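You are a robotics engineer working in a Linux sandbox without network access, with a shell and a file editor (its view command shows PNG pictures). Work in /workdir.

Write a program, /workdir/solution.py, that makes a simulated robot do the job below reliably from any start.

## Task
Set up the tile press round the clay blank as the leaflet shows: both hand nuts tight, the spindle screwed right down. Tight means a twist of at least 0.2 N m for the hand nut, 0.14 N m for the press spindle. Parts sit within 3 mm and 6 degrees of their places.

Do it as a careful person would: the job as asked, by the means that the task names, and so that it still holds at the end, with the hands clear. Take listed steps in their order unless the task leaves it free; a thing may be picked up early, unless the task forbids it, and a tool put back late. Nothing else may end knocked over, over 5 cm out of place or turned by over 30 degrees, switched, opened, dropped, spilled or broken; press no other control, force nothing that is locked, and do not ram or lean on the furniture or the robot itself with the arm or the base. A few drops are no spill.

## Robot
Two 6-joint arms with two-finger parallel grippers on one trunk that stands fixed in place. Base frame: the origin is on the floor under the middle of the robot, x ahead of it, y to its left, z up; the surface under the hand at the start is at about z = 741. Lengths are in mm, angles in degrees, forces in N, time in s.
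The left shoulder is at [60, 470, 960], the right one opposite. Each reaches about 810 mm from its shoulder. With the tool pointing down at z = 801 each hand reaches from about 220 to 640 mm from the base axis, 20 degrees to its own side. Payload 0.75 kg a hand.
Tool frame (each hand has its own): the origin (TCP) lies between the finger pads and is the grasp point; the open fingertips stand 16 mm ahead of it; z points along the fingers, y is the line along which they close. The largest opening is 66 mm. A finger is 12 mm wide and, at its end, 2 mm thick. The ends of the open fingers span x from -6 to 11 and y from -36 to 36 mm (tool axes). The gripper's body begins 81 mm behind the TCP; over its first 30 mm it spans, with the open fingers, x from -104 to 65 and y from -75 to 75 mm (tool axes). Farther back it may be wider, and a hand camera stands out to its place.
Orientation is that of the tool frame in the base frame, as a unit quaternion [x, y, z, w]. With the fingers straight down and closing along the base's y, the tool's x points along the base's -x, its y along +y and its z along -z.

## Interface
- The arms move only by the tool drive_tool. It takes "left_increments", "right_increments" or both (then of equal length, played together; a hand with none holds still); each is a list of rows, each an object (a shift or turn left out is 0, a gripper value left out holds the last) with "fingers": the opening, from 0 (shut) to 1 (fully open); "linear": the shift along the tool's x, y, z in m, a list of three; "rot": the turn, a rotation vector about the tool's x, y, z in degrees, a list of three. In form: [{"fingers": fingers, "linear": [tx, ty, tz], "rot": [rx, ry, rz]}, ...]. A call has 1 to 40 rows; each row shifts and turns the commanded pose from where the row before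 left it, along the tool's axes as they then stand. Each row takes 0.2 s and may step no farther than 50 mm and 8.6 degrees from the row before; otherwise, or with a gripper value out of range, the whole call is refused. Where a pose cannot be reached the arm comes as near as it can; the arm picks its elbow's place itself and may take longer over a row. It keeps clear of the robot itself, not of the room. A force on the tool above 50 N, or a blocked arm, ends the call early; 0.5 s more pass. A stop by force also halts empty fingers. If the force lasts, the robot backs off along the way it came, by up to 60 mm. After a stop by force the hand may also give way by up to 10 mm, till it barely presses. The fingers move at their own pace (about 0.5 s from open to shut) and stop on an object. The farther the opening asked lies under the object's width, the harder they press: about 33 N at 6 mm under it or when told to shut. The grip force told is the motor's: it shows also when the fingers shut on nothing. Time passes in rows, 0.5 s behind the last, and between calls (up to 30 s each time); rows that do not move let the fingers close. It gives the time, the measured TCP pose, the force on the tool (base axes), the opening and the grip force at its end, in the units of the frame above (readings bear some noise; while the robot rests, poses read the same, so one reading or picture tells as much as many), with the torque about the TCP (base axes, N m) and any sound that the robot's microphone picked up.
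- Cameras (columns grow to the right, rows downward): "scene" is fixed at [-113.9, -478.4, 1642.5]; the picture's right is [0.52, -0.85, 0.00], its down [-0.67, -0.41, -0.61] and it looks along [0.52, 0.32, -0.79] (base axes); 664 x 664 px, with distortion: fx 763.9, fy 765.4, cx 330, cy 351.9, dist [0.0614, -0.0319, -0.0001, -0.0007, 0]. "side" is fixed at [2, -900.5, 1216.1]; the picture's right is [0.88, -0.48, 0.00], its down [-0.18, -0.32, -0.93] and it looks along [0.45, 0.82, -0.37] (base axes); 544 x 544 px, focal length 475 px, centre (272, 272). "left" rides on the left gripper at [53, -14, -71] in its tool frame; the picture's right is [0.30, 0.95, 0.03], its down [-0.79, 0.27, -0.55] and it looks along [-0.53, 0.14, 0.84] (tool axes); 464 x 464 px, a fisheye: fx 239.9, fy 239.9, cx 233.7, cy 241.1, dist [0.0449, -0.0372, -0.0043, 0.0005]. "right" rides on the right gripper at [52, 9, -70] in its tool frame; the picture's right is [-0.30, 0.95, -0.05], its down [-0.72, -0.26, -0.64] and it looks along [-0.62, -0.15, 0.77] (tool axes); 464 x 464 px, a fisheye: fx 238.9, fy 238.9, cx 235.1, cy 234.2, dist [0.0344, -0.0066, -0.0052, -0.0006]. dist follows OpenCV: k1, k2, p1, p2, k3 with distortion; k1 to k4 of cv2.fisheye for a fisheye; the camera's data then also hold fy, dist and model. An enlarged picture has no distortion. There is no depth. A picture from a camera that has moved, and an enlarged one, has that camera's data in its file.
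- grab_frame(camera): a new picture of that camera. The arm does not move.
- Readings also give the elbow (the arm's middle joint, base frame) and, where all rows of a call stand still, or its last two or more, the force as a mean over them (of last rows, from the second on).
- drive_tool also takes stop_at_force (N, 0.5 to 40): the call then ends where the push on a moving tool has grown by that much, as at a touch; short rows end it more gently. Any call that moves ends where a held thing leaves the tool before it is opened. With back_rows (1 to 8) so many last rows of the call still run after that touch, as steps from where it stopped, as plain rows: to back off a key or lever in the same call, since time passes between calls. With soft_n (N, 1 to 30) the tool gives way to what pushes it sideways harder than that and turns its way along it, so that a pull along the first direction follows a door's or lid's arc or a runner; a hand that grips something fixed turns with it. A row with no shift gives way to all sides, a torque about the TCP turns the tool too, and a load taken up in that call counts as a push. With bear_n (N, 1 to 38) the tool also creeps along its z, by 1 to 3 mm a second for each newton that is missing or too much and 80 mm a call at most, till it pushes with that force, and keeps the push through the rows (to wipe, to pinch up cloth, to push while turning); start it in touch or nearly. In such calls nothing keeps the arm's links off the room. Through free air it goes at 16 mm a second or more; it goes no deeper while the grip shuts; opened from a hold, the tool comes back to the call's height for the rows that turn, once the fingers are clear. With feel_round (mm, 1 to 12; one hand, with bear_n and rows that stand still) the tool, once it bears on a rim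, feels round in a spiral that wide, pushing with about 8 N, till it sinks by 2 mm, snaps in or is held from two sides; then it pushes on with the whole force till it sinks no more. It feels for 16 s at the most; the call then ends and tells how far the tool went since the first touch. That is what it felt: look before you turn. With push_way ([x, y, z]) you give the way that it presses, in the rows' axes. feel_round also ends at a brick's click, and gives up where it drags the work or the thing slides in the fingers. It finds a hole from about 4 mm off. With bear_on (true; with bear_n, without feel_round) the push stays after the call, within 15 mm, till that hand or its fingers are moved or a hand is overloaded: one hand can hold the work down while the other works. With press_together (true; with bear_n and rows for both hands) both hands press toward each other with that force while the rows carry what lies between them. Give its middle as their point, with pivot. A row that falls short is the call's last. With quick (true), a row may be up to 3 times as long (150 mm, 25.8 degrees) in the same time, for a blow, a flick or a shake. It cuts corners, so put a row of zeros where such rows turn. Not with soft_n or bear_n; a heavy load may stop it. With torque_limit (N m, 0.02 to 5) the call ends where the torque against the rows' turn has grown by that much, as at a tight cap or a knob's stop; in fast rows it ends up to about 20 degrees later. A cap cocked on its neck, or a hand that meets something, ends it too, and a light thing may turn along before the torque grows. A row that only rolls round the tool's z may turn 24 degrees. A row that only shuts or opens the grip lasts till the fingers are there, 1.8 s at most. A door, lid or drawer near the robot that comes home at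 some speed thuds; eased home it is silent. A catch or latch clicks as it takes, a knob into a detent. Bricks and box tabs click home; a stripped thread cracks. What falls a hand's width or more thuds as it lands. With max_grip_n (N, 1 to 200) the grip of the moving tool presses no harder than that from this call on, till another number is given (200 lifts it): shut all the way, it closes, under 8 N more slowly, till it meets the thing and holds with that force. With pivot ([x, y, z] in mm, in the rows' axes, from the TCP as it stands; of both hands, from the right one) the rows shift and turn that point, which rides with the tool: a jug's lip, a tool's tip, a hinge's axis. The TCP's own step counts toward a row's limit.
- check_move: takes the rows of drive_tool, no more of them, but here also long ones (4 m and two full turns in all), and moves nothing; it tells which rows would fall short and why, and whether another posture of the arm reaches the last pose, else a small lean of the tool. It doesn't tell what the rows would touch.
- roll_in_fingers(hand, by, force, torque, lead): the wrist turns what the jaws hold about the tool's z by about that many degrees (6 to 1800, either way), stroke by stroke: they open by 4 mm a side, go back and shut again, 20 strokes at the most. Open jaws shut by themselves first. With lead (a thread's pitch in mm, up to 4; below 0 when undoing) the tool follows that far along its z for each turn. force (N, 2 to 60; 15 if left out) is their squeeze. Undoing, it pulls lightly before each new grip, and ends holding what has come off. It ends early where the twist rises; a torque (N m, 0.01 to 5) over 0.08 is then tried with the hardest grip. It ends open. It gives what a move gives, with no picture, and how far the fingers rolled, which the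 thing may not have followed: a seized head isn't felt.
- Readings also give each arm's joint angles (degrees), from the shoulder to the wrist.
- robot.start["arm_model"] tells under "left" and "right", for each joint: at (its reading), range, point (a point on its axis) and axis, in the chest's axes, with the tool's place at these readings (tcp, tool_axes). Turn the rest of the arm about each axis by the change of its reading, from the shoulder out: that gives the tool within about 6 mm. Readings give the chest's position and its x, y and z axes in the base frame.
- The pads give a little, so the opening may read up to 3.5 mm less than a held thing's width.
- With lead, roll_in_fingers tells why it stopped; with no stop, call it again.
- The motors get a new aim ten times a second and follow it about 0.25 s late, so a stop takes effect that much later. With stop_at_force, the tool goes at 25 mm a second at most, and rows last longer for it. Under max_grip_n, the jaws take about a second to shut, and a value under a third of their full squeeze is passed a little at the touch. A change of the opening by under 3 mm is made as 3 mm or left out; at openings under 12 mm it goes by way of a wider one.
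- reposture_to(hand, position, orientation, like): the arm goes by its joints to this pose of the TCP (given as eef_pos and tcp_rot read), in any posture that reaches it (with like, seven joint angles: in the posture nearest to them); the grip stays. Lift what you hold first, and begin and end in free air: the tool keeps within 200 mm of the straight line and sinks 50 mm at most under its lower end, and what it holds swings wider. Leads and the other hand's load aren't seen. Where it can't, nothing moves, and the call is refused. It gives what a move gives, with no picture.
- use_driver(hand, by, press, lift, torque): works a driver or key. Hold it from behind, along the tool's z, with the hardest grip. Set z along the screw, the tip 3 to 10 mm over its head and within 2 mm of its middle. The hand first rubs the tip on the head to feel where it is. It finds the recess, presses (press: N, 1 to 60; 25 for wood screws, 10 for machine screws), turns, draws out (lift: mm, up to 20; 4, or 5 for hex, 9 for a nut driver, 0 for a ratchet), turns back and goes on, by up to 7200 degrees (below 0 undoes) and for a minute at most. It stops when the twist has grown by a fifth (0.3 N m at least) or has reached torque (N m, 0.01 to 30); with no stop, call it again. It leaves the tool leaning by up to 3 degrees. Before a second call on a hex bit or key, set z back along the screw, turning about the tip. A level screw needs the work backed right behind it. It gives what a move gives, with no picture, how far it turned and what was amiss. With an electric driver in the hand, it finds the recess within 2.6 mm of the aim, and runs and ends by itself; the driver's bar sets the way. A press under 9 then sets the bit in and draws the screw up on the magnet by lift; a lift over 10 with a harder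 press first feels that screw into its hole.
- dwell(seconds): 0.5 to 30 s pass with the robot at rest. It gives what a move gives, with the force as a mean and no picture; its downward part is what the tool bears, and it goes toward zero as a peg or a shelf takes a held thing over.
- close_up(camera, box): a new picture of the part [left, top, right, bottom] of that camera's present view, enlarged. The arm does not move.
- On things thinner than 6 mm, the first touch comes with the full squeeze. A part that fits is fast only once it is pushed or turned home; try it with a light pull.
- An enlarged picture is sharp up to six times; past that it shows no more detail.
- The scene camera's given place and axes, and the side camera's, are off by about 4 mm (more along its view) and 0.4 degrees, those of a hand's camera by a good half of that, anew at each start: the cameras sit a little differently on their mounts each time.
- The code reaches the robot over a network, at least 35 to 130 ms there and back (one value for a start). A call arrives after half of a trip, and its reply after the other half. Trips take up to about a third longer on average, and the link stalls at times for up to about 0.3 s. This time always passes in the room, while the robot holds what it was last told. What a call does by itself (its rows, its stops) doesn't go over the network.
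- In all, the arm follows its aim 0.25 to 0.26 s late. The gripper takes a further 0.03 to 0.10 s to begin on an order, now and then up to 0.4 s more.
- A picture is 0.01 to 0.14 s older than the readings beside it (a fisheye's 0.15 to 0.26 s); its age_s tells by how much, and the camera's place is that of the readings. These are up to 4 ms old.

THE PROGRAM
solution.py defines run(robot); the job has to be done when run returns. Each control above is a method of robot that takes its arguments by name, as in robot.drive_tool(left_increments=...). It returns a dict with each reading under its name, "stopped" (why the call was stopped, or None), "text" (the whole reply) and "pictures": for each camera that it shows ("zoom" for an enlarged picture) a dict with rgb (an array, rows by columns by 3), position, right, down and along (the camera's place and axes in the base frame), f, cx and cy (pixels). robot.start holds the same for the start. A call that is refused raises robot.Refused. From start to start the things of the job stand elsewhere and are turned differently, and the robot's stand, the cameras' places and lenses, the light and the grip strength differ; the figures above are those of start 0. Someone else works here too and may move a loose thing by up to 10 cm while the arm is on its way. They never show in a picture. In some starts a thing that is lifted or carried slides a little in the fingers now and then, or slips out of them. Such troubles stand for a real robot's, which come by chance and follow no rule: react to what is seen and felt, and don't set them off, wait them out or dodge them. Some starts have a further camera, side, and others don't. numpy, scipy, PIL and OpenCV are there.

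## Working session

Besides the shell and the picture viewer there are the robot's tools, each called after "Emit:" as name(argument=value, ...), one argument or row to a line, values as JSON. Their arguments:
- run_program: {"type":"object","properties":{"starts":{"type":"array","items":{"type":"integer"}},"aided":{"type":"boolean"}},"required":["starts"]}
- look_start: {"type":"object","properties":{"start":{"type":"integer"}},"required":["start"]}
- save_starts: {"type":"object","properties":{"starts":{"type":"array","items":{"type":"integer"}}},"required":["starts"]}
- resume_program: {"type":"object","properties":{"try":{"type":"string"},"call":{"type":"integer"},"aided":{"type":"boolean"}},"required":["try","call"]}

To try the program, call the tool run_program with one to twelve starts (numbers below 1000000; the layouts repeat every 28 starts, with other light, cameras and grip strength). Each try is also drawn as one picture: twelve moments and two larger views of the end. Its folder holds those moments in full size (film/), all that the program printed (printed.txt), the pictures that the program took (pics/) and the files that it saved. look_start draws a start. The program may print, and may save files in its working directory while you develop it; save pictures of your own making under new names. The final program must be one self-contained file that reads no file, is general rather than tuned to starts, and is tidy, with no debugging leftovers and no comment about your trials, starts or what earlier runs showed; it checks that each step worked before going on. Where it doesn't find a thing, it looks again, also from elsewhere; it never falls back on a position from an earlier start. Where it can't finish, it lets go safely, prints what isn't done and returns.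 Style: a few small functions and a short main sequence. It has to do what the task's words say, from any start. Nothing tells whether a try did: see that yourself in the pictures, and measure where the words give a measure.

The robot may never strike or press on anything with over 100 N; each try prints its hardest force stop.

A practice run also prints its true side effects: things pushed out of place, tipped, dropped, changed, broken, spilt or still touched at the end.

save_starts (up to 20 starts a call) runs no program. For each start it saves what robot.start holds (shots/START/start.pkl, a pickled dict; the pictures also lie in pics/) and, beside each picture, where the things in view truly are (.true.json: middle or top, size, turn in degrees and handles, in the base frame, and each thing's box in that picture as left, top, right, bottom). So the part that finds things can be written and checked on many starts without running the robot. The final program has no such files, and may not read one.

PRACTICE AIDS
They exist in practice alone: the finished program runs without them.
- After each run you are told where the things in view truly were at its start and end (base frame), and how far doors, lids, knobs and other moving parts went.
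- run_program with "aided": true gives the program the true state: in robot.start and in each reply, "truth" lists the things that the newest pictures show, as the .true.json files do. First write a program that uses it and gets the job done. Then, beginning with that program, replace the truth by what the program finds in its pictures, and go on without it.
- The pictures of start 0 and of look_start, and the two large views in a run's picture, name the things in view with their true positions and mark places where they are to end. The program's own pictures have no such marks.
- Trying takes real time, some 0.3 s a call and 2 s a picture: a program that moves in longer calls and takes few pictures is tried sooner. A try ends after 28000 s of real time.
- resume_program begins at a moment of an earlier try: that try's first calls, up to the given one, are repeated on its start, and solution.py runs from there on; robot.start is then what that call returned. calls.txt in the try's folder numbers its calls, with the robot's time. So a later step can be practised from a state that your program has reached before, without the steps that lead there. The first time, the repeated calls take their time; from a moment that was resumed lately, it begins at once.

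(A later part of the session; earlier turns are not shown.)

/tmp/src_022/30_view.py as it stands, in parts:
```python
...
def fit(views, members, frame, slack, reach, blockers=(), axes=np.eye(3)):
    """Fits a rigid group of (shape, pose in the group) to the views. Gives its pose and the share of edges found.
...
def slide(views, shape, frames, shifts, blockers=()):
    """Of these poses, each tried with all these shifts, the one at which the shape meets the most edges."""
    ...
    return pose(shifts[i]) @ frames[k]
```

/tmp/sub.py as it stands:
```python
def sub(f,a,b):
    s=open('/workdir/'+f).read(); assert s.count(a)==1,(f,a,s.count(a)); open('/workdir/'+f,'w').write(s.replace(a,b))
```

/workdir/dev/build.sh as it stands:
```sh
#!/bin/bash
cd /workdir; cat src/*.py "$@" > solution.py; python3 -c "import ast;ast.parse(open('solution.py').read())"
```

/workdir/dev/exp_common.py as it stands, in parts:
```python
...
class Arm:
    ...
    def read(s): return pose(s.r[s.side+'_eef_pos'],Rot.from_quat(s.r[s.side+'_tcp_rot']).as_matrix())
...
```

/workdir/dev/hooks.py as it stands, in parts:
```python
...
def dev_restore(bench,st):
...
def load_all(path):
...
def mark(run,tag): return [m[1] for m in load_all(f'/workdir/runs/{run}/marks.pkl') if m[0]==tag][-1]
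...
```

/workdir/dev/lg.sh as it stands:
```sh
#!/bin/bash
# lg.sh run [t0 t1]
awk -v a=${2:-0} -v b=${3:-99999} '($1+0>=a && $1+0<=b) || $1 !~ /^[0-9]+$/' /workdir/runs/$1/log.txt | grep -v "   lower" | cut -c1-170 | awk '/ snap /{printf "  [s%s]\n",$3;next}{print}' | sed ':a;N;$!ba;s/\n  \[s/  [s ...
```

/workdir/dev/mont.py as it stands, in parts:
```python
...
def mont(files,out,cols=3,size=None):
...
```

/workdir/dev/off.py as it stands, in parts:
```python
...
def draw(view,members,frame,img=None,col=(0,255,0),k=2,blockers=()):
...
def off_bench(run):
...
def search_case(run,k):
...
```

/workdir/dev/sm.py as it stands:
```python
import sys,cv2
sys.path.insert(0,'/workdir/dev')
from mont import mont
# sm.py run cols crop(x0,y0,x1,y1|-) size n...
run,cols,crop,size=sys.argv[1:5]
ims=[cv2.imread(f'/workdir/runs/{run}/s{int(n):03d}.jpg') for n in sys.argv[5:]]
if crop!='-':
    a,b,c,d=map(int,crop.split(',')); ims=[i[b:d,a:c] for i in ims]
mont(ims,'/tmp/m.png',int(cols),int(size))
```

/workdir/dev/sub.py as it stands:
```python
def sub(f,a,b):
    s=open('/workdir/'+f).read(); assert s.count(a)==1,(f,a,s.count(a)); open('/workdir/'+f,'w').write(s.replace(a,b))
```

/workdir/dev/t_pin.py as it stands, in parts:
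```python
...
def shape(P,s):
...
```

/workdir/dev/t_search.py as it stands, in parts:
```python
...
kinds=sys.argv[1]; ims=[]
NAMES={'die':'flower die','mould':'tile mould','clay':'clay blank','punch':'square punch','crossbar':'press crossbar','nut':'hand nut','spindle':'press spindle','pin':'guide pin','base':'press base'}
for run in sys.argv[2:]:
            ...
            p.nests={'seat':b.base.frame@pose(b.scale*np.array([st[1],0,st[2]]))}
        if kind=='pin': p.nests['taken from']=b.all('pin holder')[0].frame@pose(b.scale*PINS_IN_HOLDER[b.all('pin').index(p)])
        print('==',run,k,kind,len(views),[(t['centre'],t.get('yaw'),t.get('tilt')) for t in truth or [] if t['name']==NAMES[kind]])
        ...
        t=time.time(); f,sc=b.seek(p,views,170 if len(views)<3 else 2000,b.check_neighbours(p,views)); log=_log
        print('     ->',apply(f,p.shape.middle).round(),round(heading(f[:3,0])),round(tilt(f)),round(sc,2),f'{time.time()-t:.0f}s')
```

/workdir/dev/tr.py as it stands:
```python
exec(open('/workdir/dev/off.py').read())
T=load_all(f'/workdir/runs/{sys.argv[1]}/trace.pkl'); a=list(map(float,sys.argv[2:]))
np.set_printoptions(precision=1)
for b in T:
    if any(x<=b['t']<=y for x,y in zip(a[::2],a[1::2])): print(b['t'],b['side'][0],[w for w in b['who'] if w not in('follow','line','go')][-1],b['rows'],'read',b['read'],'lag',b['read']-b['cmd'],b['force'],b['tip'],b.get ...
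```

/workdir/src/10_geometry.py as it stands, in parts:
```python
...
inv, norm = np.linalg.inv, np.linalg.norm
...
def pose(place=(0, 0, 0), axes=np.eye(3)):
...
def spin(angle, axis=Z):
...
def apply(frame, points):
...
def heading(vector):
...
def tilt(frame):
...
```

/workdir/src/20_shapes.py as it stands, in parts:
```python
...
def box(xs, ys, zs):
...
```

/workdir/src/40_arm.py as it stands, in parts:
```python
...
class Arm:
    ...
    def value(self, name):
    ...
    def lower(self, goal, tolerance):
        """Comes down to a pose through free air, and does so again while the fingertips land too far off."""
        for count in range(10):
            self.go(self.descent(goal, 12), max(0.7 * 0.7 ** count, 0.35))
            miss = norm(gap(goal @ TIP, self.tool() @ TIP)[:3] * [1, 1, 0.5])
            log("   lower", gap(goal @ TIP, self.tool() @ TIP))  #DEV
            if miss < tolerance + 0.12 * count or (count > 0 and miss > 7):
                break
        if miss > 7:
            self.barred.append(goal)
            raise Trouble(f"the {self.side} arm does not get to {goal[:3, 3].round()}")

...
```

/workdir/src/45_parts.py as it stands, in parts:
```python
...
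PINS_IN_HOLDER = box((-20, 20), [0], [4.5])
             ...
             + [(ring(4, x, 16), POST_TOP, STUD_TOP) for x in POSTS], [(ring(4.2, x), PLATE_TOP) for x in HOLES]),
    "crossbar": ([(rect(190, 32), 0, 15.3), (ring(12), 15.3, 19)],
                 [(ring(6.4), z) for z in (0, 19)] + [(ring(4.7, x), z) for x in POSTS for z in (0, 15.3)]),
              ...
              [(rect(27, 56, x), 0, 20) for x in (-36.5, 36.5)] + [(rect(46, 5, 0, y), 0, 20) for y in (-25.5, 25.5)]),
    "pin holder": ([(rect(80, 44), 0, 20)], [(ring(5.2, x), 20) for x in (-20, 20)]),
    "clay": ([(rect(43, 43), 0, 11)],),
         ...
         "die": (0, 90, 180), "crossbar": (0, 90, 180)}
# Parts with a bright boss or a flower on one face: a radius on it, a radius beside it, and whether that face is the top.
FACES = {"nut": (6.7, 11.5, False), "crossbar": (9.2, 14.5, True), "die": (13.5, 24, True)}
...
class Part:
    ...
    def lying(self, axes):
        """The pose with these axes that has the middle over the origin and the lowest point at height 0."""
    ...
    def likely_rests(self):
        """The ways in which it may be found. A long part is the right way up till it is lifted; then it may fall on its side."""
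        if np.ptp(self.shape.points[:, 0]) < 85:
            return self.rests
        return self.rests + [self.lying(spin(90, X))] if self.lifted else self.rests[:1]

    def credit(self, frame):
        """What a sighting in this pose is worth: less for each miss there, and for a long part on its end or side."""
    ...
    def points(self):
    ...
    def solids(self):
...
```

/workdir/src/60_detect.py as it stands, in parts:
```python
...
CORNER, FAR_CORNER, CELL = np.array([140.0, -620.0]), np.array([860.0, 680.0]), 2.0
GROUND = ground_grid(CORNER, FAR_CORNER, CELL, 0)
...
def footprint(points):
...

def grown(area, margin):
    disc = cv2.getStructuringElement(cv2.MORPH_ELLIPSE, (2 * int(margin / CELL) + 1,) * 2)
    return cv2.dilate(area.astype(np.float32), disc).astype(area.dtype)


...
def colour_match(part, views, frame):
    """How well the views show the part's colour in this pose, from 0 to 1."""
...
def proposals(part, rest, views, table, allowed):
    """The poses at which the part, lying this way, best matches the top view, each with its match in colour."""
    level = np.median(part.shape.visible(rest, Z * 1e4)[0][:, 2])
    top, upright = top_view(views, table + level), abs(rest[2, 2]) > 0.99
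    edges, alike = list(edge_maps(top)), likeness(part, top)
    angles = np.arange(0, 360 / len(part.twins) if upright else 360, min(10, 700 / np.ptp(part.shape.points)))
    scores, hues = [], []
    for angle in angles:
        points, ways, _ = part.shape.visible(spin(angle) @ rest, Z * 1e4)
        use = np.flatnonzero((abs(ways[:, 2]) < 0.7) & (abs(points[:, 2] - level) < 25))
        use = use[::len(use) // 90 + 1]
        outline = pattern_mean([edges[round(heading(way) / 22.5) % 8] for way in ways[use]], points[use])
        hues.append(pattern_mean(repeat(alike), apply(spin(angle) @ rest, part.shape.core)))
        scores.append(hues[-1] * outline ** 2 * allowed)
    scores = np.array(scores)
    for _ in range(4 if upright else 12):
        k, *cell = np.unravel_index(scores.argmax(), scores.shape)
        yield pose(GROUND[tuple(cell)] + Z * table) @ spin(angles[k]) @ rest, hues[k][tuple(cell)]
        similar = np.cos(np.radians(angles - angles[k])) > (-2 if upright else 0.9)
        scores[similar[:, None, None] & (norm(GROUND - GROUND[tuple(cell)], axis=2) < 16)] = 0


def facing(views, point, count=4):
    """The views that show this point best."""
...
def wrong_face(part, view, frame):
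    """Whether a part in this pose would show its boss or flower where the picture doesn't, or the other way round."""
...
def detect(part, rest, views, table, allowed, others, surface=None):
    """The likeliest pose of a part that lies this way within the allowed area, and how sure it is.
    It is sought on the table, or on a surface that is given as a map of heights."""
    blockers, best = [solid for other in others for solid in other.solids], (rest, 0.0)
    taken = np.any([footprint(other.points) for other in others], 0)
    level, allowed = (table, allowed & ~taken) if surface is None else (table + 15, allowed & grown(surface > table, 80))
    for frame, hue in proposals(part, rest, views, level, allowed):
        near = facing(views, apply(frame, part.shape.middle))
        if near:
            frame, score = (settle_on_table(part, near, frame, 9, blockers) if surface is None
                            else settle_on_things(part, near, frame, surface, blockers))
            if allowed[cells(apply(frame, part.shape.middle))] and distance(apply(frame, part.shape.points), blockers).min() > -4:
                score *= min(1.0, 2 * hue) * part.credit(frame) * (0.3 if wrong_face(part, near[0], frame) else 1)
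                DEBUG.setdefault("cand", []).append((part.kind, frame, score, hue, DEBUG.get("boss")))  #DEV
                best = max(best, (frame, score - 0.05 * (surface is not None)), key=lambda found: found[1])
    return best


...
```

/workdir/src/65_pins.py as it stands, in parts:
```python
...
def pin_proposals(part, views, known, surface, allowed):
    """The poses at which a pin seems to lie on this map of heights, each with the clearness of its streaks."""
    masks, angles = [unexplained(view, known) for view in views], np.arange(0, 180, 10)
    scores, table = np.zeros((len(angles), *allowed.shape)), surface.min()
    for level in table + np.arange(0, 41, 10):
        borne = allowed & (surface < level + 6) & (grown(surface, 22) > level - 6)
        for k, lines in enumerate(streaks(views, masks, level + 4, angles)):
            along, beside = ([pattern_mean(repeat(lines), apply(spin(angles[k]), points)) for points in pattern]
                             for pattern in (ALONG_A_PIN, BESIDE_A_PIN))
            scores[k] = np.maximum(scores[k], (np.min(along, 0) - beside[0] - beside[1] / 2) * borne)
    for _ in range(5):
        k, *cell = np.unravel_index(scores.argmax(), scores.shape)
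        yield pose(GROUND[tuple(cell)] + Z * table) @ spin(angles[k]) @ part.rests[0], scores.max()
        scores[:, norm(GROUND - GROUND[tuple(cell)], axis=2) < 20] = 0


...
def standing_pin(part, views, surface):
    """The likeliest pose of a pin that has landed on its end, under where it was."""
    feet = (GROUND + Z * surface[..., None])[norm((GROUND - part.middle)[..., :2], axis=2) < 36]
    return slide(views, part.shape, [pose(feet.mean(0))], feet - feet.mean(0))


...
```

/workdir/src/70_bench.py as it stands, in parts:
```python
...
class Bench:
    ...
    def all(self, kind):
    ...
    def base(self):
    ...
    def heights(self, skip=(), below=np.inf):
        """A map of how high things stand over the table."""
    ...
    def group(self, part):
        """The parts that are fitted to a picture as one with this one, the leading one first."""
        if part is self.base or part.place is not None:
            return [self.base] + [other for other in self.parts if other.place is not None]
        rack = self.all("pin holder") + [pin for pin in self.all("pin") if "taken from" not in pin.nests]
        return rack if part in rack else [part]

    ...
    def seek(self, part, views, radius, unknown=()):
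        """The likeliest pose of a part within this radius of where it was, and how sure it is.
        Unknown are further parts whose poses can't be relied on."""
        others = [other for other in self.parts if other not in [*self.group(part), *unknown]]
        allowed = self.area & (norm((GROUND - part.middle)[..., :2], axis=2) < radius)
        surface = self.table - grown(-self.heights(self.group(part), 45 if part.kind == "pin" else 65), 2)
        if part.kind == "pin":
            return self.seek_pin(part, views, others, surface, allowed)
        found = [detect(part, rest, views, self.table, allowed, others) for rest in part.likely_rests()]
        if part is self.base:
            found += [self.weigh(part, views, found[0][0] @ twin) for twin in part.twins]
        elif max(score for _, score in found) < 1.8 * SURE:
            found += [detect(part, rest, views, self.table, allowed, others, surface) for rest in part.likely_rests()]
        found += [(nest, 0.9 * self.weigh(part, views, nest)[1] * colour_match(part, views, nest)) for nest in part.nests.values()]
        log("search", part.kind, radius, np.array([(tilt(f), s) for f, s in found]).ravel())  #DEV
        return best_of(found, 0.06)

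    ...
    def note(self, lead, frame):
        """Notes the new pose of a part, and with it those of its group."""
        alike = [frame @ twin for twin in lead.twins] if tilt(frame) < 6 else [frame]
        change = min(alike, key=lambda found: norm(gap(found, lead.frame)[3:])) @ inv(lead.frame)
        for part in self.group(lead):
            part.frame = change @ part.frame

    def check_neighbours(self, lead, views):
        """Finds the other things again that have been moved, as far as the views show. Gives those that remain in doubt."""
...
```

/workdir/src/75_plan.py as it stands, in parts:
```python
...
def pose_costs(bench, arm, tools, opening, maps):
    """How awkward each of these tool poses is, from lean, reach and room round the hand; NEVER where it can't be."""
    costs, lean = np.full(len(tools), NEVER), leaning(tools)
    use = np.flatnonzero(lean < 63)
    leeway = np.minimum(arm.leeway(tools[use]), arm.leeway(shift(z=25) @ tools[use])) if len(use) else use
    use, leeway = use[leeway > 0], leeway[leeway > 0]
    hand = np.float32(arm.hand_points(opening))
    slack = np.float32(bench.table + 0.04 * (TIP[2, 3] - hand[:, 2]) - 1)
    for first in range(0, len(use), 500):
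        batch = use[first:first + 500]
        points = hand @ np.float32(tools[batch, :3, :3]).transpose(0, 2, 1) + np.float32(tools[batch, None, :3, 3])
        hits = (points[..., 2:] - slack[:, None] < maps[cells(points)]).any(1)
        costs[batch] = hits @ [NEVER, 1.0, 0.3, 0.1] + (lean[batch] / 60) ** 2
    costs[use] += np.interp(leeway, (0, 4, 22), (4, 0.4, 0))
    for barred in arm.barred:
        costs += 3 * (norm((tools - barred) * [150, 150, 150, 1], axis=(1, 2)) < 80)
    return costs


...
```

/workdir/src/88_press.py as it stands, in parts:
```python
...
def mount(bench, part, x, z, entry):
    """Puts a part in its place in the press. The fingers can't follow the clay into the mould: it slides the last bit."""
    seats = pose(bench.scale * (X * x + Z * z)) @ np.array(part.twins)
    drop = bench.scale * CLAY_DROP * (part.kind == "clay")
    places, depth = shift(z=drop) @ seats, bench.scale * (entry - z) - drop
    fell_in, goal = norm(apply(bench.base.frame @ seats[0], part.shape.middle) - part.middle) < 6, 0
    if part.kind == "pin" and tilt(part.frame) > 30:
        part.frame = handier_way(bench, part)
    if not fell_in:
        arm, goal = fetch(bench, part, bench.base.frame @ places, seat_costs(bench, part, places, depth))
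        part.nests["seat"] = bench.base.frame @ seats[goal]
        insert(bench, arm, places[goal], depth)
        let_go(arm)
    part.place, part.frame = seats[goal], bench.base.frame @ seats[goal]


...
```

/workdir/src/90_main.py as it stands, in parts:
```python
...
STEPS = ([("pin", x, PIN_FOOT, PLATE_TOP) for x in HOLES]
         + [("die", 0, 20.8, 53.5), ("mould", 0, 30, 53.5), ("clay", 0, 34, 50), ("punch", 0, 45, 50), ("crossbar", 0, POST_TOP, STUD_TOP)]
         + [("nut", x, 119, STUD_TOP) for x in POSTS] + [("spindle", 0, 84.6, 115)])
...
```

```bash
cd /workdir && cat > dev/sv.py <<'E'
exec(open('/workdir/dev/off.py').read())
# sv.py size run:t ... shows the two overlook views of the first search at or after t
ims=[]
for a in sys.argv[2:]:
    run,t=a.split(':'); S=load_all(f'/workdir/runs/{run}/searches.pkl'); k=[i for i,q in enumerate(S) if q['state']['t']>=float(t)][0]
    print(run,k,S[k]['state']['t'])
    ims+=[q['pic']['rgb'][...,::-1] for q in S[k]['views'][:2]]
mont(ims,'/tmp/m.png',4,int(sys.argv[1]))
E
python3 dev/sv.py 400 039_start11:650 039_start103:860 039_start111:1500 039_start106:150; dev/lg.sh 039_start103 770 800
```

```text
039_start11 10 655.3
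039_start103 16 867.9
039_start111 26 1509.8
039_start106 0 154.1
788 locate spindle 0.5 [ 0.77 0.85 -0.55 -0.01 -0.02 -0.27] [s60]
791 locate spindle 0.52 [-0.38 0.28 0.45 -0.03 -0.04 0.05] [s61]
797 TROUBLE the right arm was stopped: stopped in row 5 (right hand): the force on the tool passed its limit at 53 N (the readings are from after the stop); the commanded
797 TRUTH press spindle [532.0, -289.0, 747.0] -155.0 73 [710.0, 784.0] {}
```

View /tmp/m.png

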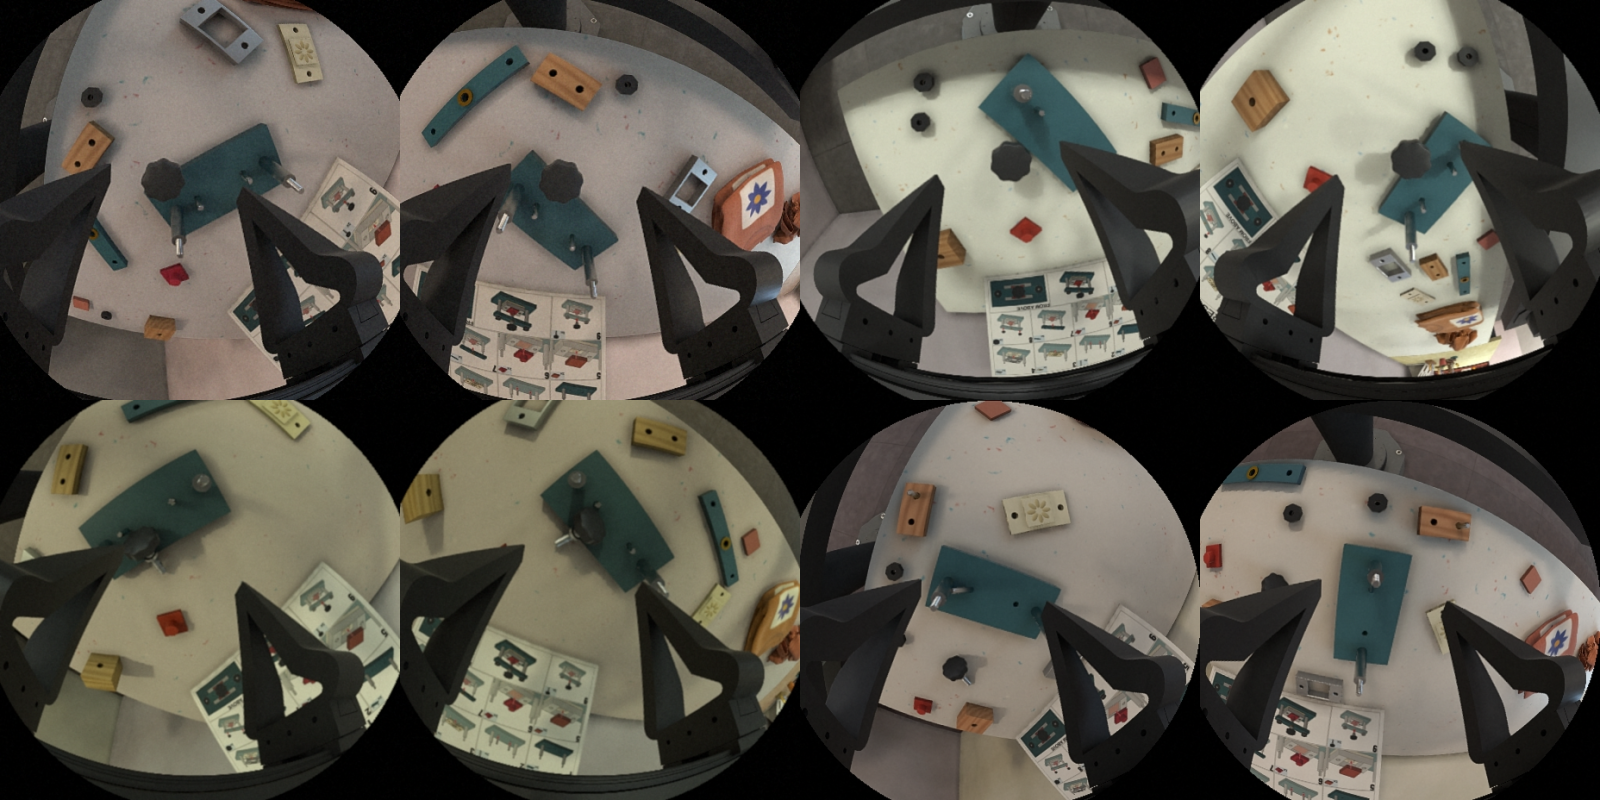

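```bash
cd /workdir && grep -A12 "^77[0-9] plan\|^76[0-9] plan" runs/039_start103/log.txt | cut -c1-150 | tail -14; python3 dev/tr.py 039_start103 786 800 | cut -c1-200; python3 - <<'E'
exec(open('/workdir/dev/off.py').read())
ims=[cv2.imread(f'/workdir/runs/039_start103/s0{n}.jpg') for n in (60,61,62)]
for r in sorted(glob.glob('/workdir/runs/03[04]_*'))[::2]:
    run=r.split('/')[-1]; b=off_bench(run); dev_restore(b,mark(run,'survey'))
    im=np.zeros(GROUND.shape,np.uint8); im[b.area]=90; im[b.heights()>0]=(0,200,0); im[b.clutter>0]=(0,0,255)
    sq=np.zeros((650,650,3),np.uint8); sq[:360]=im; cv2.putText(sq,run,(5,400),0,1,(255,255,255),2); ims.append(sq)
mont(ims,'/tmp/m.png',4,380)
E
```

```text
787.0 r travel 19 read [  8.2  30.5 105.7  66.4  39.2 -22.3] lag [ 0.3  1.5 -0.5  0.7  0.4 -0.6] [ 3.7  0.4 -2.4] [ 526.5 -276.   816.3] 
790.2 r lower 6 read [  8.2  34.3 106.1  70.5  37.  -27.8] lag [ 0.1 -0.2  0.  -0.  -0.1 -0.2] [-0.6  0.   2. ] [ 525.3 -279.3  785.1] 
794.1 r lower 10 read [  8.4  38.8 103.7  78.6  36.2 -36.8] lag [ 0.  -2.6 -0.9  0.3  0.8  0.5] [-5.6 -1.1 24.1] [ 541.  -272.7  767.2] 
796.1 r lower 7 read [  7.5  40.3 105.7  76.8  36.5 -35.3] lag [-0.6 -1.1  1.1 -1.5  1.   2. ] [-24.6 -11.3  35.2] [ 521.2 -282.8  743.4] 
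799.5 r grip 1 read [  8.   40.  105.5  77.2  36.5 -34.9] lag [ 0.4 -0.3 -0.2  0.2  0.2  0.5] [0.3 1.4 4.1] [ 523.1 -278.1  748.2] 
```

View /tmp/m.png

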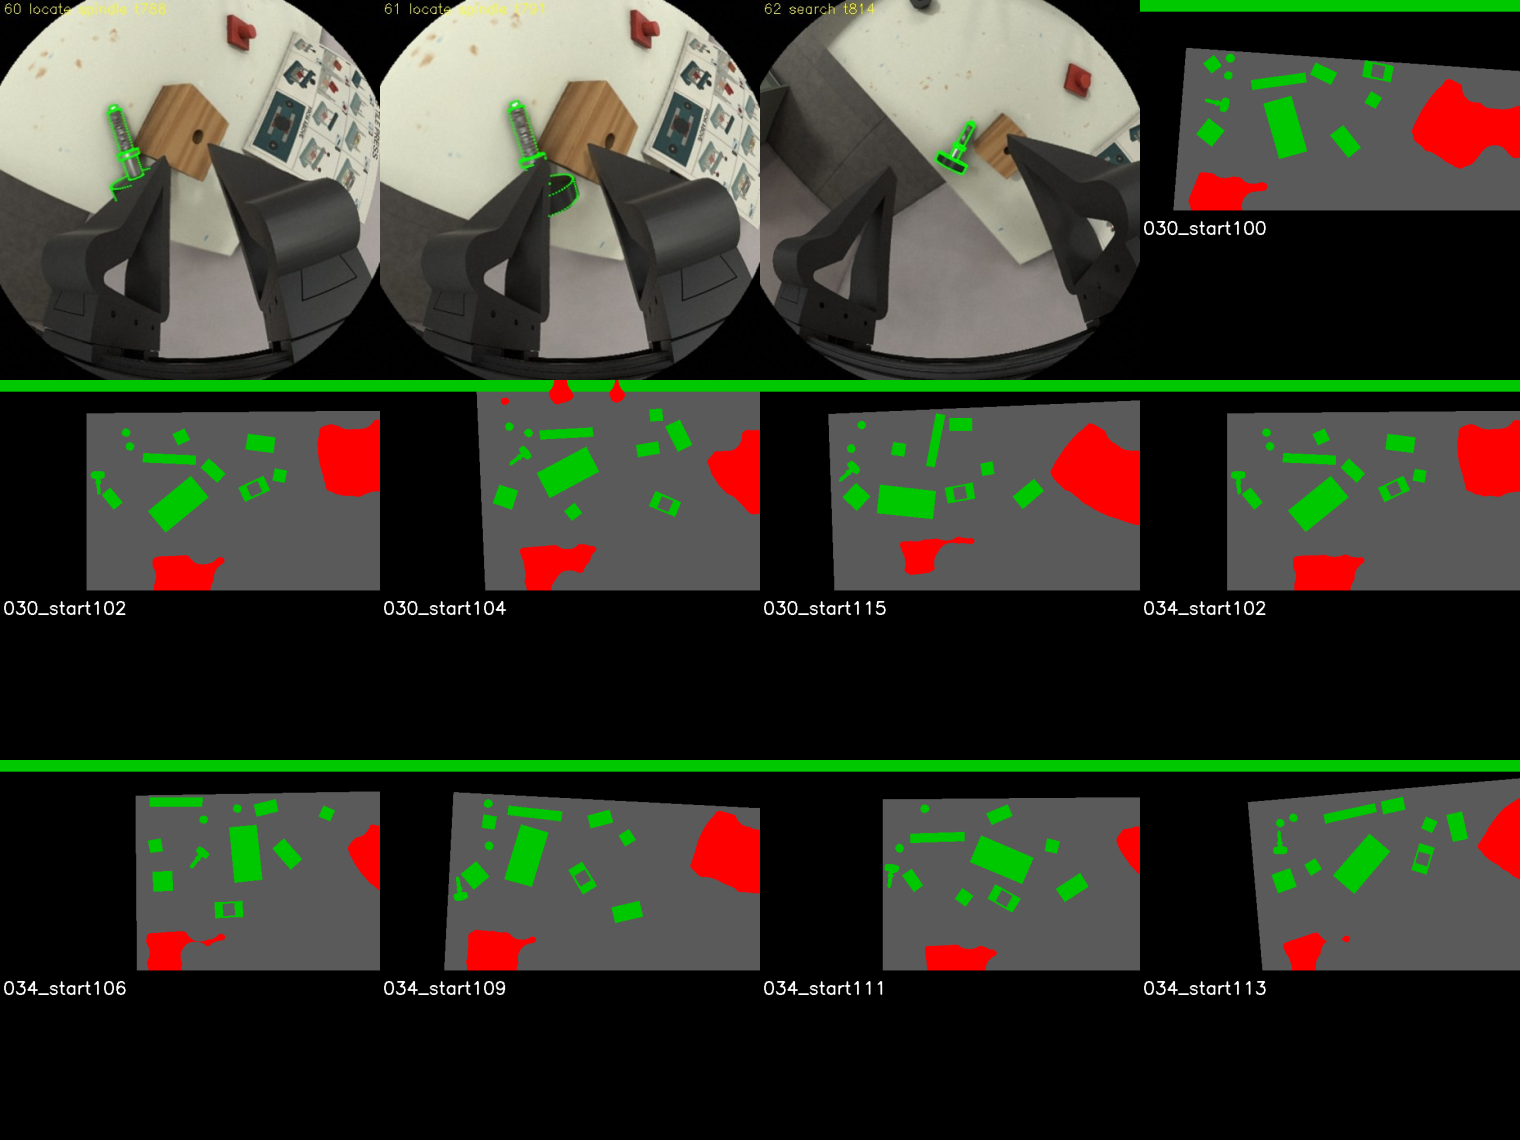

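```bash
cd /workdir && python3 - <<'E'
exec(open('dev/sub.py').read())
sub('src/75_plan.py','''    costs[use] += np.interp(leeway, (0, 4, 22), (4, 0.4, 0))
''','''    canted = opening * (1 - norm(tools[use, :2, 1], axis=1)) > 7
    costs[use] += np.interp(leeway, (0, 4, 22), (4, 0.4, 0)) + 4 * canted
''')
sub('src/75_plan.py','from lean, reach and room','from lean, cant, reach and room')
sub('src/40_arm.py','''(count > 0 and miss > 7):''','''miss > 7 and (count > 0 or self.value("ft_force")[2] > 12):''')
sub('src/45_parts.py','''        """The ways in which it may be found. A long part is the right way up till it is lifted; then it may fall on its side."""
        if np.ptp(self.shape.points[:, 0]) < 85:
            return self.rests
        return self.rests + [self.lying(spin(90, X))] if self.lifted else self.rests[:1]
''','''        """The ways in which it may be found. A long part stays the right way up till it is lifted."""
        if self.lifted and self.kind in FALLEN:
            return self.rests + [self.lying(spin(FALLEN[self.kind], X))]
        return self.rests[:1] if np.ptp(self.shape.points[:, 0]) > 85 else self.rests
''')
sub('src/45_parts.py','''# Parts with a bright boss''','''# A further way in which a part may land when it falls, as a turn about its x axis.
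FALLEN = {"die": 90, "mould": 90, "crossbar": 90, "spindle": 0}
# Parts with a bright boss''')
sub('src/70_bench.py','''        allowed = self.area & (norm((GROUND - part.middle)[..., :2], axis=2) < radius)
''','''        allowed = self.area & disc(part.middle, radius) & np.any([disc(arm.shoulder, 790) for arm in self.arms], 0)
''')
sub('src/60_detect.py','''def grown(area, margin):
    disc = cv2.getStructuringElement(cv2.MORPH_ELLIPSE, (2 * int(margin / CELL) + 1,) * 2)
    return cv2.dilate(area.astype(np.float32), disc).astype(area.dtype)''','''def disc(centre, radius):
    return norm((GROUND - centre)[..., :2], axis=2) < radius


def grown(area, margin):
    brush = cv2.getStructuringElement(cv2.MORPH_ELLIPSE, (2 * int(margin / CELL) + 1,) * 2)
    return cv2.dilate(area.astype(np.float32), brush).astype(area.dtype)''')
sub('src/60_detect.py','''(norm(GROUND - GROUND[tuple(cell)], axis=2) < 16)''','''disc(GROUND[tuple(cell)], 16)''')
sub('src/65_pins.py','''norm(GROUND - GROUND[tuple(cell)], axis=2) < 20''','''disc(GROUND[tuple(cell)], 20)''')
sub('src/65_pins.py','''norm((GROUND - part.middle)[..., :2], axis=2) < 36''','''disc(part.middle, 36)''')
sub('src/70_bench.py','''            part.frame = change @ part.frame
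''','''            part.frame = change @ part.frame
            self.clutter *= ~grown(footprint(part.points), 30)
''')
sub('src/88_press.py','''        part.nests["seat"] = bench.base.frame @ seats[goal]
''','''        part.nests["seat"] = bench.base.frame @ seats[goal]
        if part.kind == "pin":
            part.nests["against the post"] = bench.base.frame @ pose(bench.scale * (X * x + Z * entry)) @ spin(36 * np.sign(x), Y)
''')
sub('dev/t_search.py',"        if kind=='pin': p.nests","        p.lifted=True\n        if kind=='pin': p.nests['post']=b.base.frame@pose(b.scale*np.array([st[1],0,st[3]]))@spin(36*np.sign(st[1]),Y)\n        if kind=='pin': p.nests")
E
cat > dev/t_one.py <<'E'
exec(open('/workdir/dev/off.py').read())
# t_one.py run:t ... replays the first search at or after t and draws it
NAMES={'die':'flower die','mould':'tile mould','clay':'clay blank','punch':'square punch','crossbar':'press crossbar','nut':'hand nut','spindle':'press spindle','pin':'guide pin','base':'press base'}
ims=[]
for a in sys.argv[1:]:
    run,t=a.split(':'); S=load_all(f'/workdir/runs/{run}/searches.pkl'); k=[i for i,q in enumerate(S) if q['state']['t']>=float(t)][0]; del S
    b,p,views,truth=search_case(run,k); kind=p.kind; p.lifted=True
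    if kind!='base':
        st=[s for s in STEPS if s[0]==kind][b.all(kind).index(p)]
        p.nests={'seat':b.base.frame@pose(b.scale*np.array([st[1],0,st[2]]))}
    if kind=='pin':
        p.nests['taken from']=b.all('pin holder')[0].frame@pose(b.scale*PINS_IN_HOLDER[b.all('pin').index(p)])
        p.nests['post']=b.base.frame@pose(b.scale*np.array([st[1],0,st[3]]))@spin(36*np.sign(st[1]),Y)
    print('==',a,kind,len(views),[(t['centre'],t.get('yaw'),t.get('tilt')) for t in truth or [] if t['name']==NAMES[kind]])
    t=time.time(); f,sc=b.seek(p,views,170 if len(views)<3 else 2000,b.check_neighbours(p,views))
    print('     ->',apply(f,p.shape.middle).round(),round(heading(f[:3,0])),round(tilt(f)),round(sc,2),f'{time.time()-t:.0f}s')
    for v in views[:2]: ims.append(draw(v,p.alone,f)[100:800,100:800])
mont(ims,'/tmp/m.png',4,400)
E
grep "search spindle\|TRUTH press spindle" runs/039_start111/log.txt | cut -c1-150 | tr -s ' ' | sed -n 3,8p; python3 dev/t_one.py 039_start11:650 039_start103:860 039_start106:150
```

```text
645 search spindle 2000 [ 73.01 0.34 179.99 0.14 72.37 0.43 179.41 0.09]
1082 TRUTH press spindle [519.0, 164.0, 777.0] -105.0 58 [731.0, 824.0] {}
1096 search spindle 170 [ 73. 0. 180. 0. 63.98 0.17 179.47 0.15 73.33 0. ]
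1184 search spindle 2000 [ 73.01 0.37 179.96 0.15 42.34 0.34 177.77 0.05 73.33 0. ]
1184 TRUTH press spindle [519.0, 164.0, 777.0] -105.0 58 [731.0, 824.0] {}
1230 search spindle 170 [ 73. 0.51 179.99 0.19 67.39 0.4 174.95 0.14 73.33 0. ]
== 039_start11:650 spindle 2 [([410.0, 194.0, 789.0], -115.0, 0)]
 search spindle 170 [ 72.9    0.21 179.93   0.14   0.04   0.6   71.22   0.19 159.18   0.14   1.78   0.59   0.08   0.  ]
     -> [408. 198. 788.] 2 0 0.6 9s
== 039_start103:860 spindle 2 [([374.0, -83.0, 771.0], -33.0, 0)]
 search clay 110 [ 0.01  0.42 89.99  0.39  0.73  0.34 89.87  0.38]
 neighbour clay 0.21 0.42 [ -8.02 -27.99 -20.68  44.32 -78.39   1.54]
 search spindle 170 [ 73.02   0.27 179.97   0.12   0.02   0.69   0.23   0.01]
     -> [378. -83. 770.] -3 0 0.69 9s
== 039_start106:150 pin 2 [([293.0, 312.0, 761.0], 85.0, 0), ([409.0, 221.0, 770.0], 23.0, 38)]
 search pin 2 [ 0.15  0.15  0.25  0.   36.13  0.57  0.04  0.34 90.    0.18 90.    0.15 90.    0.03 90.    0.02 90.    0.05]
     -> [411. 214. 773.] 6 36 0.57 2s
```

```bash
cd /workdir && python3 dev/t_one.py 039_start111:1090 039_start14:330 039_start14:470; dev/lg.sh 039_start111 540 650 | grep -v locate | head -20; dev/lg.sh 039_start14 300 425 | grep -v locate
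```

```text
== 039_start111:1090 spindle 2 [([519.0, 164.0, 777.0], -105.0, 58)]
 search die 110 [0.03 0.36 3.66 0.22]
 neighbour die 0.36 0.36 [  0.73  -0.61   0.72  -0.08  -0.02 178.82]
 search spindle 170 [ 73.     0.   180.     0.     0.02   0.17  63.98   0.17 179.47   0.15   0.38   0.13   0.07   0.02]
     -> [511. 184. 784.] -170 64 0.17 10s
== 039_start14:330 crossbar 2 [([221.0, -79.0, 747.0], -98.0, 0)]
 search crossbar 170 [  0.25   0.41  90.47   0.19 179.96   0.11  90.     0.15   0.4    0.02  91.     0.15 128.84   0.41  90.56   0.36   0.17   0.01]
     -> [225. -79. 748.] 81 0 0.41 14s
== 039_start14:470 crossbar 2 [([208.0, -80.0, 747.0], -103.0, 0)]
 search crossbar 170 [  0.19   0.3   90.     0.11 179.88   0.08  90.     0.    41.84   0.    91.63   0.12 180.     0.   119.31   0.41   0.17   0.08]
     -> [308. -22. 763.] -110 119 0.41 13s
547 DROPPED spindle
547 TROUBLE TEST spindle
547 TRUTH press spindle [458.0, 188.0, 785.0] -101.0 73 [746.0, 825.0] {}
567 search spindle 170 [ 73.04 0.32 179.96 0.2 73.08 0.38 178.8 0.15]
645 search spindle 2000 [ 73.01 0.34 179.99 0.14 72.37 0.43 179.41 0.09] [s53]
645 plan spindle 0.72 now 0.47 direct 0.72 arm 0 goal [490.2 -24.43 750.22] lean 18.68 18.0 w 46.31
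301 pick die off [ 0.28 0.08 -0.59 -0.03 -0.12 0. ]
303 gripped 43.7 44.67 33.4
311 hold die 0.61 [-0.04 0.08 0.14 -0.25 -0.34 0.25] 0.61 [-0.04 0.08 0.14 -0.25 -0.34 0.25] [s28]
318 plan crossbar 0.75 now 0.57 direct 0.75 arm 1 goal [311.54 -6.83 865.41] lean 25.03 25.01 w 31.76
331 TROUBLE the crossbar is not where it was
331 TRUTH press crossbar [221.0, -79.0, 747.0] -98.0 0 [737.0, 756.0] {}
346 search crossbar 170 [0.25 0.41 0.4 0.02]
423 search crossbar 2000 [0.28 0.4 1.27 0.36] [s31]
423 plan crossbar 1.79 now 0.75 direct 1000.03 arm 1 via [ 290. -225. 739.29] lean 13.01 13.0 w 31.76
```

View /tmp/m.png

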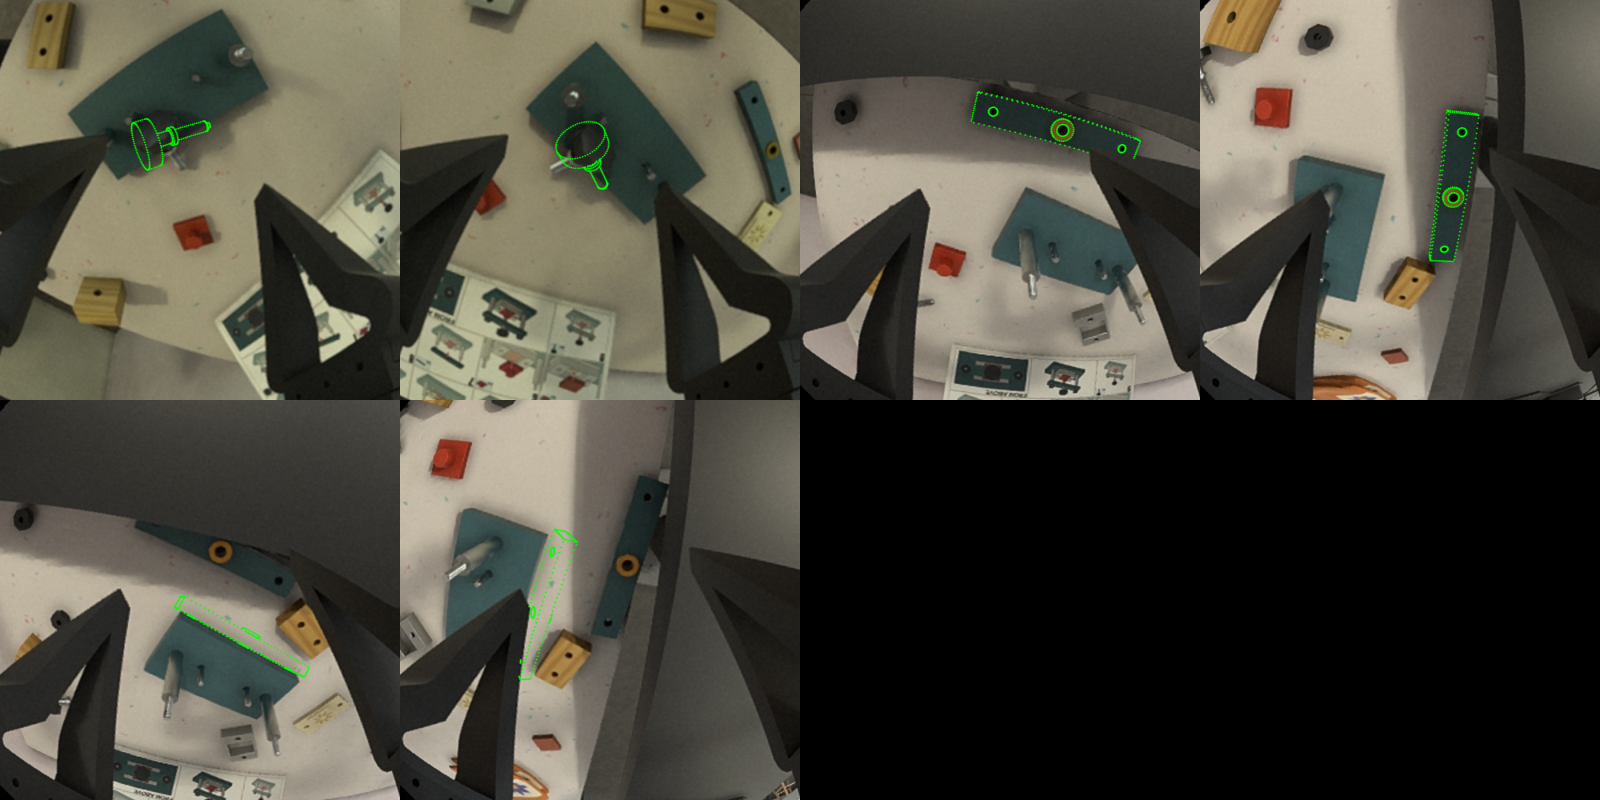

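```bash
cd /workdir && python3 dev/tr.py 039_start14 446 462 912 922 | cut -c1-200; python3 dev/sm.py 039_start14 4 - 400 32 34 40 41
```

```text
447.1 r travel 13 read [ 61.7  31.2  97.2  14.9  57.4 -28.7] lag [ 0.1 -0.2 -0.2 -0.5  0.3  0.4] [-0.4  0.6  1.9] [224.  -79.9 790.7] 
450.2 r lower 6 read [ 61.3  34.3  97.4  16.1  54.  -30.4] lag [ 0.  -0.1 -0.6  0.1  0.5 -0.1] [-0.2  0.2  1. ] [225.8 -78.6 766.1] 
453.2 r lower 5 read [ 61.5  36.5  98.2  16.5  50.8 -31. ] lag [-0.  -0.4 -0.2 -0.2  0.   0.3] [-0.1  0.6  2. ] [224.8 -79.1 746.1] 
456.2 r grip 1 read [ 61.5  36.5  98.1  16.6  50.9 -31. ] lag [-0.1 -0.3 -0.3 -0.1  0.3  0.2] [ 1.1 -1.   4.8] [224.5 -78.9 746. ] 
458.3 r rise 7 read [ 61.5  32.9  97.8  15.7  55.1 -29.5] lag [-0.2  1.5  0.3  0.1 -0.1 -0.1] [ 0.4  1.7 -4.3] [224.  -80.2 775.1] 
460.8 r grip 1 read [ 61.5  24.6  95.5  14.4  65.1 -26.5] lag [ 0.1 -0.  -0.  -0.1  0.1  0. ] [ 1.  -0.8 -0.3] [223.  -80.5 849. ] 
912.0 r travel 13 read [ 65.2  41.7  79.6   8.7  81.1 -13.2] lag [ 0.3 -0.6 -0.  -0.6  0.1  0.5] [0.2 0.9 1. ] [210.9 -80.1 793.7] 
915.1 r lower 6 read [ 64.2  44.7  79.8   9.6  78.  -14.3] lag [-0.3 -0.2 -0.6  0.2  0.6 -0.1] [-0.4  0.   0.9] [215.1 -81.1 766.8] 
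917.8 r lower 4 read [ 64.4  46.4  80.1   9.6  75.9 -14.5] lag [-0.4 -0.6 -0.3  0.2  0.6 -0. ] [0.8 0.4 1. ] [213.9 -81.2 750.5] 
918.8 r lower 4 read [ 64.6  45.7  80.6   9.4  76.3 -14.5] lag [-0.2 -1.2  0.1  0.1  1.   0.1] [ 1.9  2.7 -1.7] [212.4 -82.8 754.6] 
920.2 r lower 4 read [ 64.7  44.7  80.4   9.4  76.2 -14.2] lag [-0.1 -2.3  0.5  0.   0.9  0.4] [-0.5 -1.6  2. ] [214.  -78.1 762.6] 
921.5 r grip 1 read [ 64.4  44.7  80.4   9.3  76.  -14.4] lag [-0.4 -1.6  0.4 -0.   0.5  0.1] [ 0.5 -0.6  2. ] [216.4 -78.5 762.2] 
```

View /tmp/m.png

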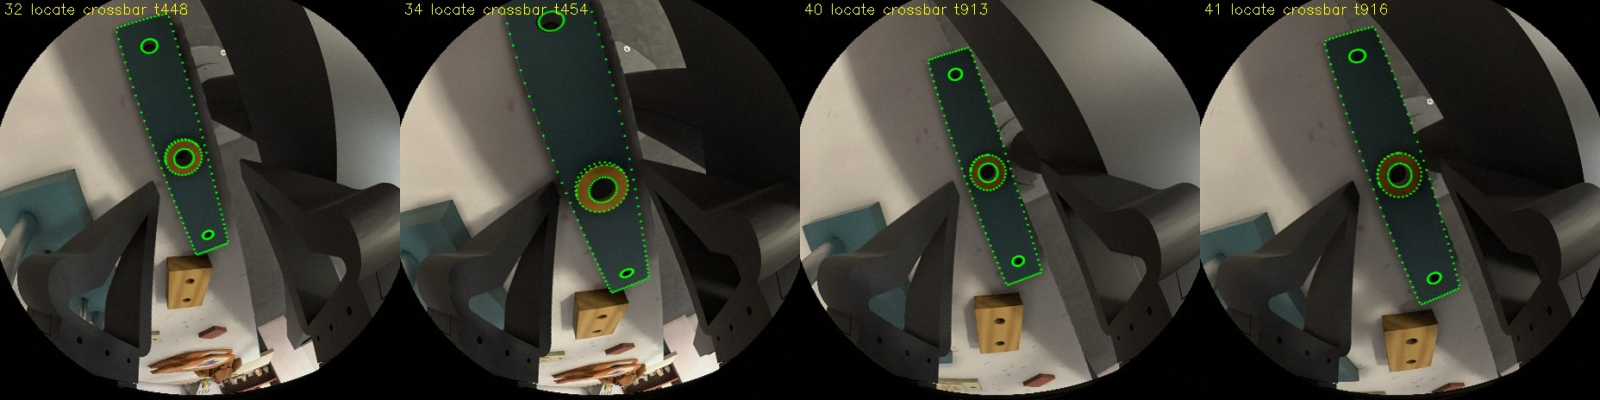

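```bash
cd /workdir && python3 - <<'E'
exec(open('dev/sub.py').read())
sub('src/60_detect.py','''                score *= min(1.0, 2 * hue) * part.credit(frame) * (0.3 if wrong_face(part, near[0], frame) else 1)
''','''                score *= min(1.0, 2 * hue) if surface is None else colour_match(part, near, frame)
                score *= part.credit(frame) * (0.3 if wrong_face(part, near[0], frame) else 1)
''')
E
python3 - <<'E'
exec(open('/workdir/dev/off.py').read())
S=load_all('/workdir/runs/039_start111/searches.pkl'); k=[i for i,q in enumerate(S) if q['state']['t']>=1180][0]; del S
b,p,views,truth=search_case('039_start111',k); print(len(views)); print([t for t in truth if 'press spindle'==t['name']])
mid=np.array([519,164,777.])+(b.base.middle-[485,206,809]); near=facing(views,mid); bl=b.solids([p]); res=[]
t=time.time()
for yaw in range(0,360,15):
    f=pose(mid)@spin(yaw)@spin(58,Y)@pose(-p.shape.middle)
    g=slide(near,p.shape,[f],box(*[range(-8,9,2)]*2,(-5,0,5)),bl); g,s=fit(near,p.alone,g,(8,8,8,4,4,8),5,bl); res.append((s,yaw,g))
res.sort(key=lambda r:-r[0]); print([(round(s,2),y,round(tilt(g)),round(colour_match(p,near,g),2)) for s,y,g in res[:5]],time.time()-t)
mont([draw(v,p.alone,res[0][2],blockers=bl) for v in near],'/tmp/m.png',4,400)
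E
python3 dev/t_search.py die,mould,clay,crossbar,spindle,punch 039_start22 2>&1 | grep -v "neighbour\|search" | cut -c1-120 | head -50
```

```text
16
[{'name': 'press spindle', 'centre': [519.0, 164.0, 777.0], 'size': [46.0, 46.0, 77.0], 'yaw': -105.0, 'tilt': 58, 'foot_top_z': [731.0, 824.0]}]
[(np.float64(0.5), 150, 59, 1.0), (np.float64(0.35), 165, 60, 1.0), (np.float64(0.31), 135, 59, 1.0), (np.float64(0.23), 120, 59, 1.0), (np.float64(0.22), 240, 57, np.float32(0.47))] 2.697658061981201
== 039_start22 0 die 2 [([510.0, 153.0, 741.0], -174.0, 0)]
     -> [513. 146. 741.] 5 0 0.64 15s
== 039_start22 1 die 2 [([510.0, 153.0, 741.0], -174.0, 0)]
     -> [593. 166. 759.] -63 90 0.56 12s
== 039_start22 2 crossbar 2 [([431.0, 110.0, 743.0], 14.0, 0)]
     -> [433. 104. 743.] 13 0 0.87 11s
== 039_start22 3 crossbar 2 [([431.0, 110.0, 743.0], 14.0, 0)]
     -> [451. 269. 767.] 169 121 0.23 11s
== 039_start22 4 mould 2 [([648.0, 171.0, 744.0], 94.0, 0)]
     -> [654. 159. 743.] 92 0 0.74 2s
== 039_start22 5 mould 2 [([437.0, 292.0, 755.0], 7.0, 28)]
     -> [441. 286. 756.] 6 27 0.69 12s
== 039_start22 11 spindle 2 [([562.0, 153.0, 749.0], -24.0, 73)]
     -> [566. 144. 748.] 57 73 0.5 13s
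== 039_start22 12 spindle 2 [([562.0, 153.0, 749.0], -24.0, 73)]
     -> [562. 143. 748.] 71 73 0.27 8s
```

```bash
cd /workdir && python3 - <<'E'
exec(open('dev/sub.py').read())
sub('src/45_parts.py','''# A further way in which a part may land when it falls, as a turn about its x axis.
FALLEN = {"die": 90, "mould": 90, "crossbar": 90, "spindle": 0}''','''# Further ways in which a part may land when it falls.
FALLEN = {"die": [spin(90, X)], "mould": [spin(90, X)], "crossbar": [spin(90, X)], "spindle": [spin(0, Y), spin(55, Y)]}''')
sub('src/45_parts.py','''[self.lying(spin(FALLEN[self.kind], X))]''','''[self.lying(axes) for axes in FALLEN[self.kind]]''')
E
python3 dev/t_one.py 039_start111:1090 039_start111:1180 039_start14:470 039_start14:560
```

```text
== 039_start111:1090 spindle 2 [([519.0, 164.0, 777.0], -105.0, 58)]
 search die 110 [0.03 0.36 3.66 0.16]
 neighbour die 0.36 0.36 [  0.73  -0.61   0.72  -0.08  -0.02 178.82]
 search spindle 170 [ 73.     0.   180.     0.     0.02   0.17  55.07   0.43  63.98   0.17 179.47   0.1    0.38   0.11  64.04   0.2    0.07   0.02]
     -> [515. 165. 770.] 153 55 0.43 16s
== 039_start111:1180 spindle 16 [([519.0, 164.0, 777.0], -105.0, 58)]
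 search spindle 2000 [ 73.04   0.22 179.96   0.15   0.     0.15  55.15   0.43  56.85   0.21 180.     0.     2.56   0.14  51.38   0.22   0.07   0.03]
     -> [515. 166. 770.] 153 55 0.43 31s
== 039_start14:470 crossbar 2 [([208.0, -80.0, 747.0], -103.0, 0)]
 search crossbar 170 [  0.19   0.3   90.     0.11 179.88   0.08  90.     0.    41.84   0.    90.19   0.05 180.     0.   119.31   0.36   0.17   0.08]
     -> [308. -22. 763.] -110 119 0.36 17s
== 039_start14:560 crossbar 16 [([208.0, -80.0, 747.0], -103.0, 0)]
 search crossbar 2000 [  0.31   0.31  90.04   0.13 179.93   0.31  90.04   0.41   0.53   0.02  89.99   0.12 178.54   0.11  86.82   0.18   0.17   0.19]
     -> [437. -48. 756.] 70 90 0.41 36s
```

```bash
cd /workdir && dev/build.sh dev/hooks.py
```

```text
(no output)
```

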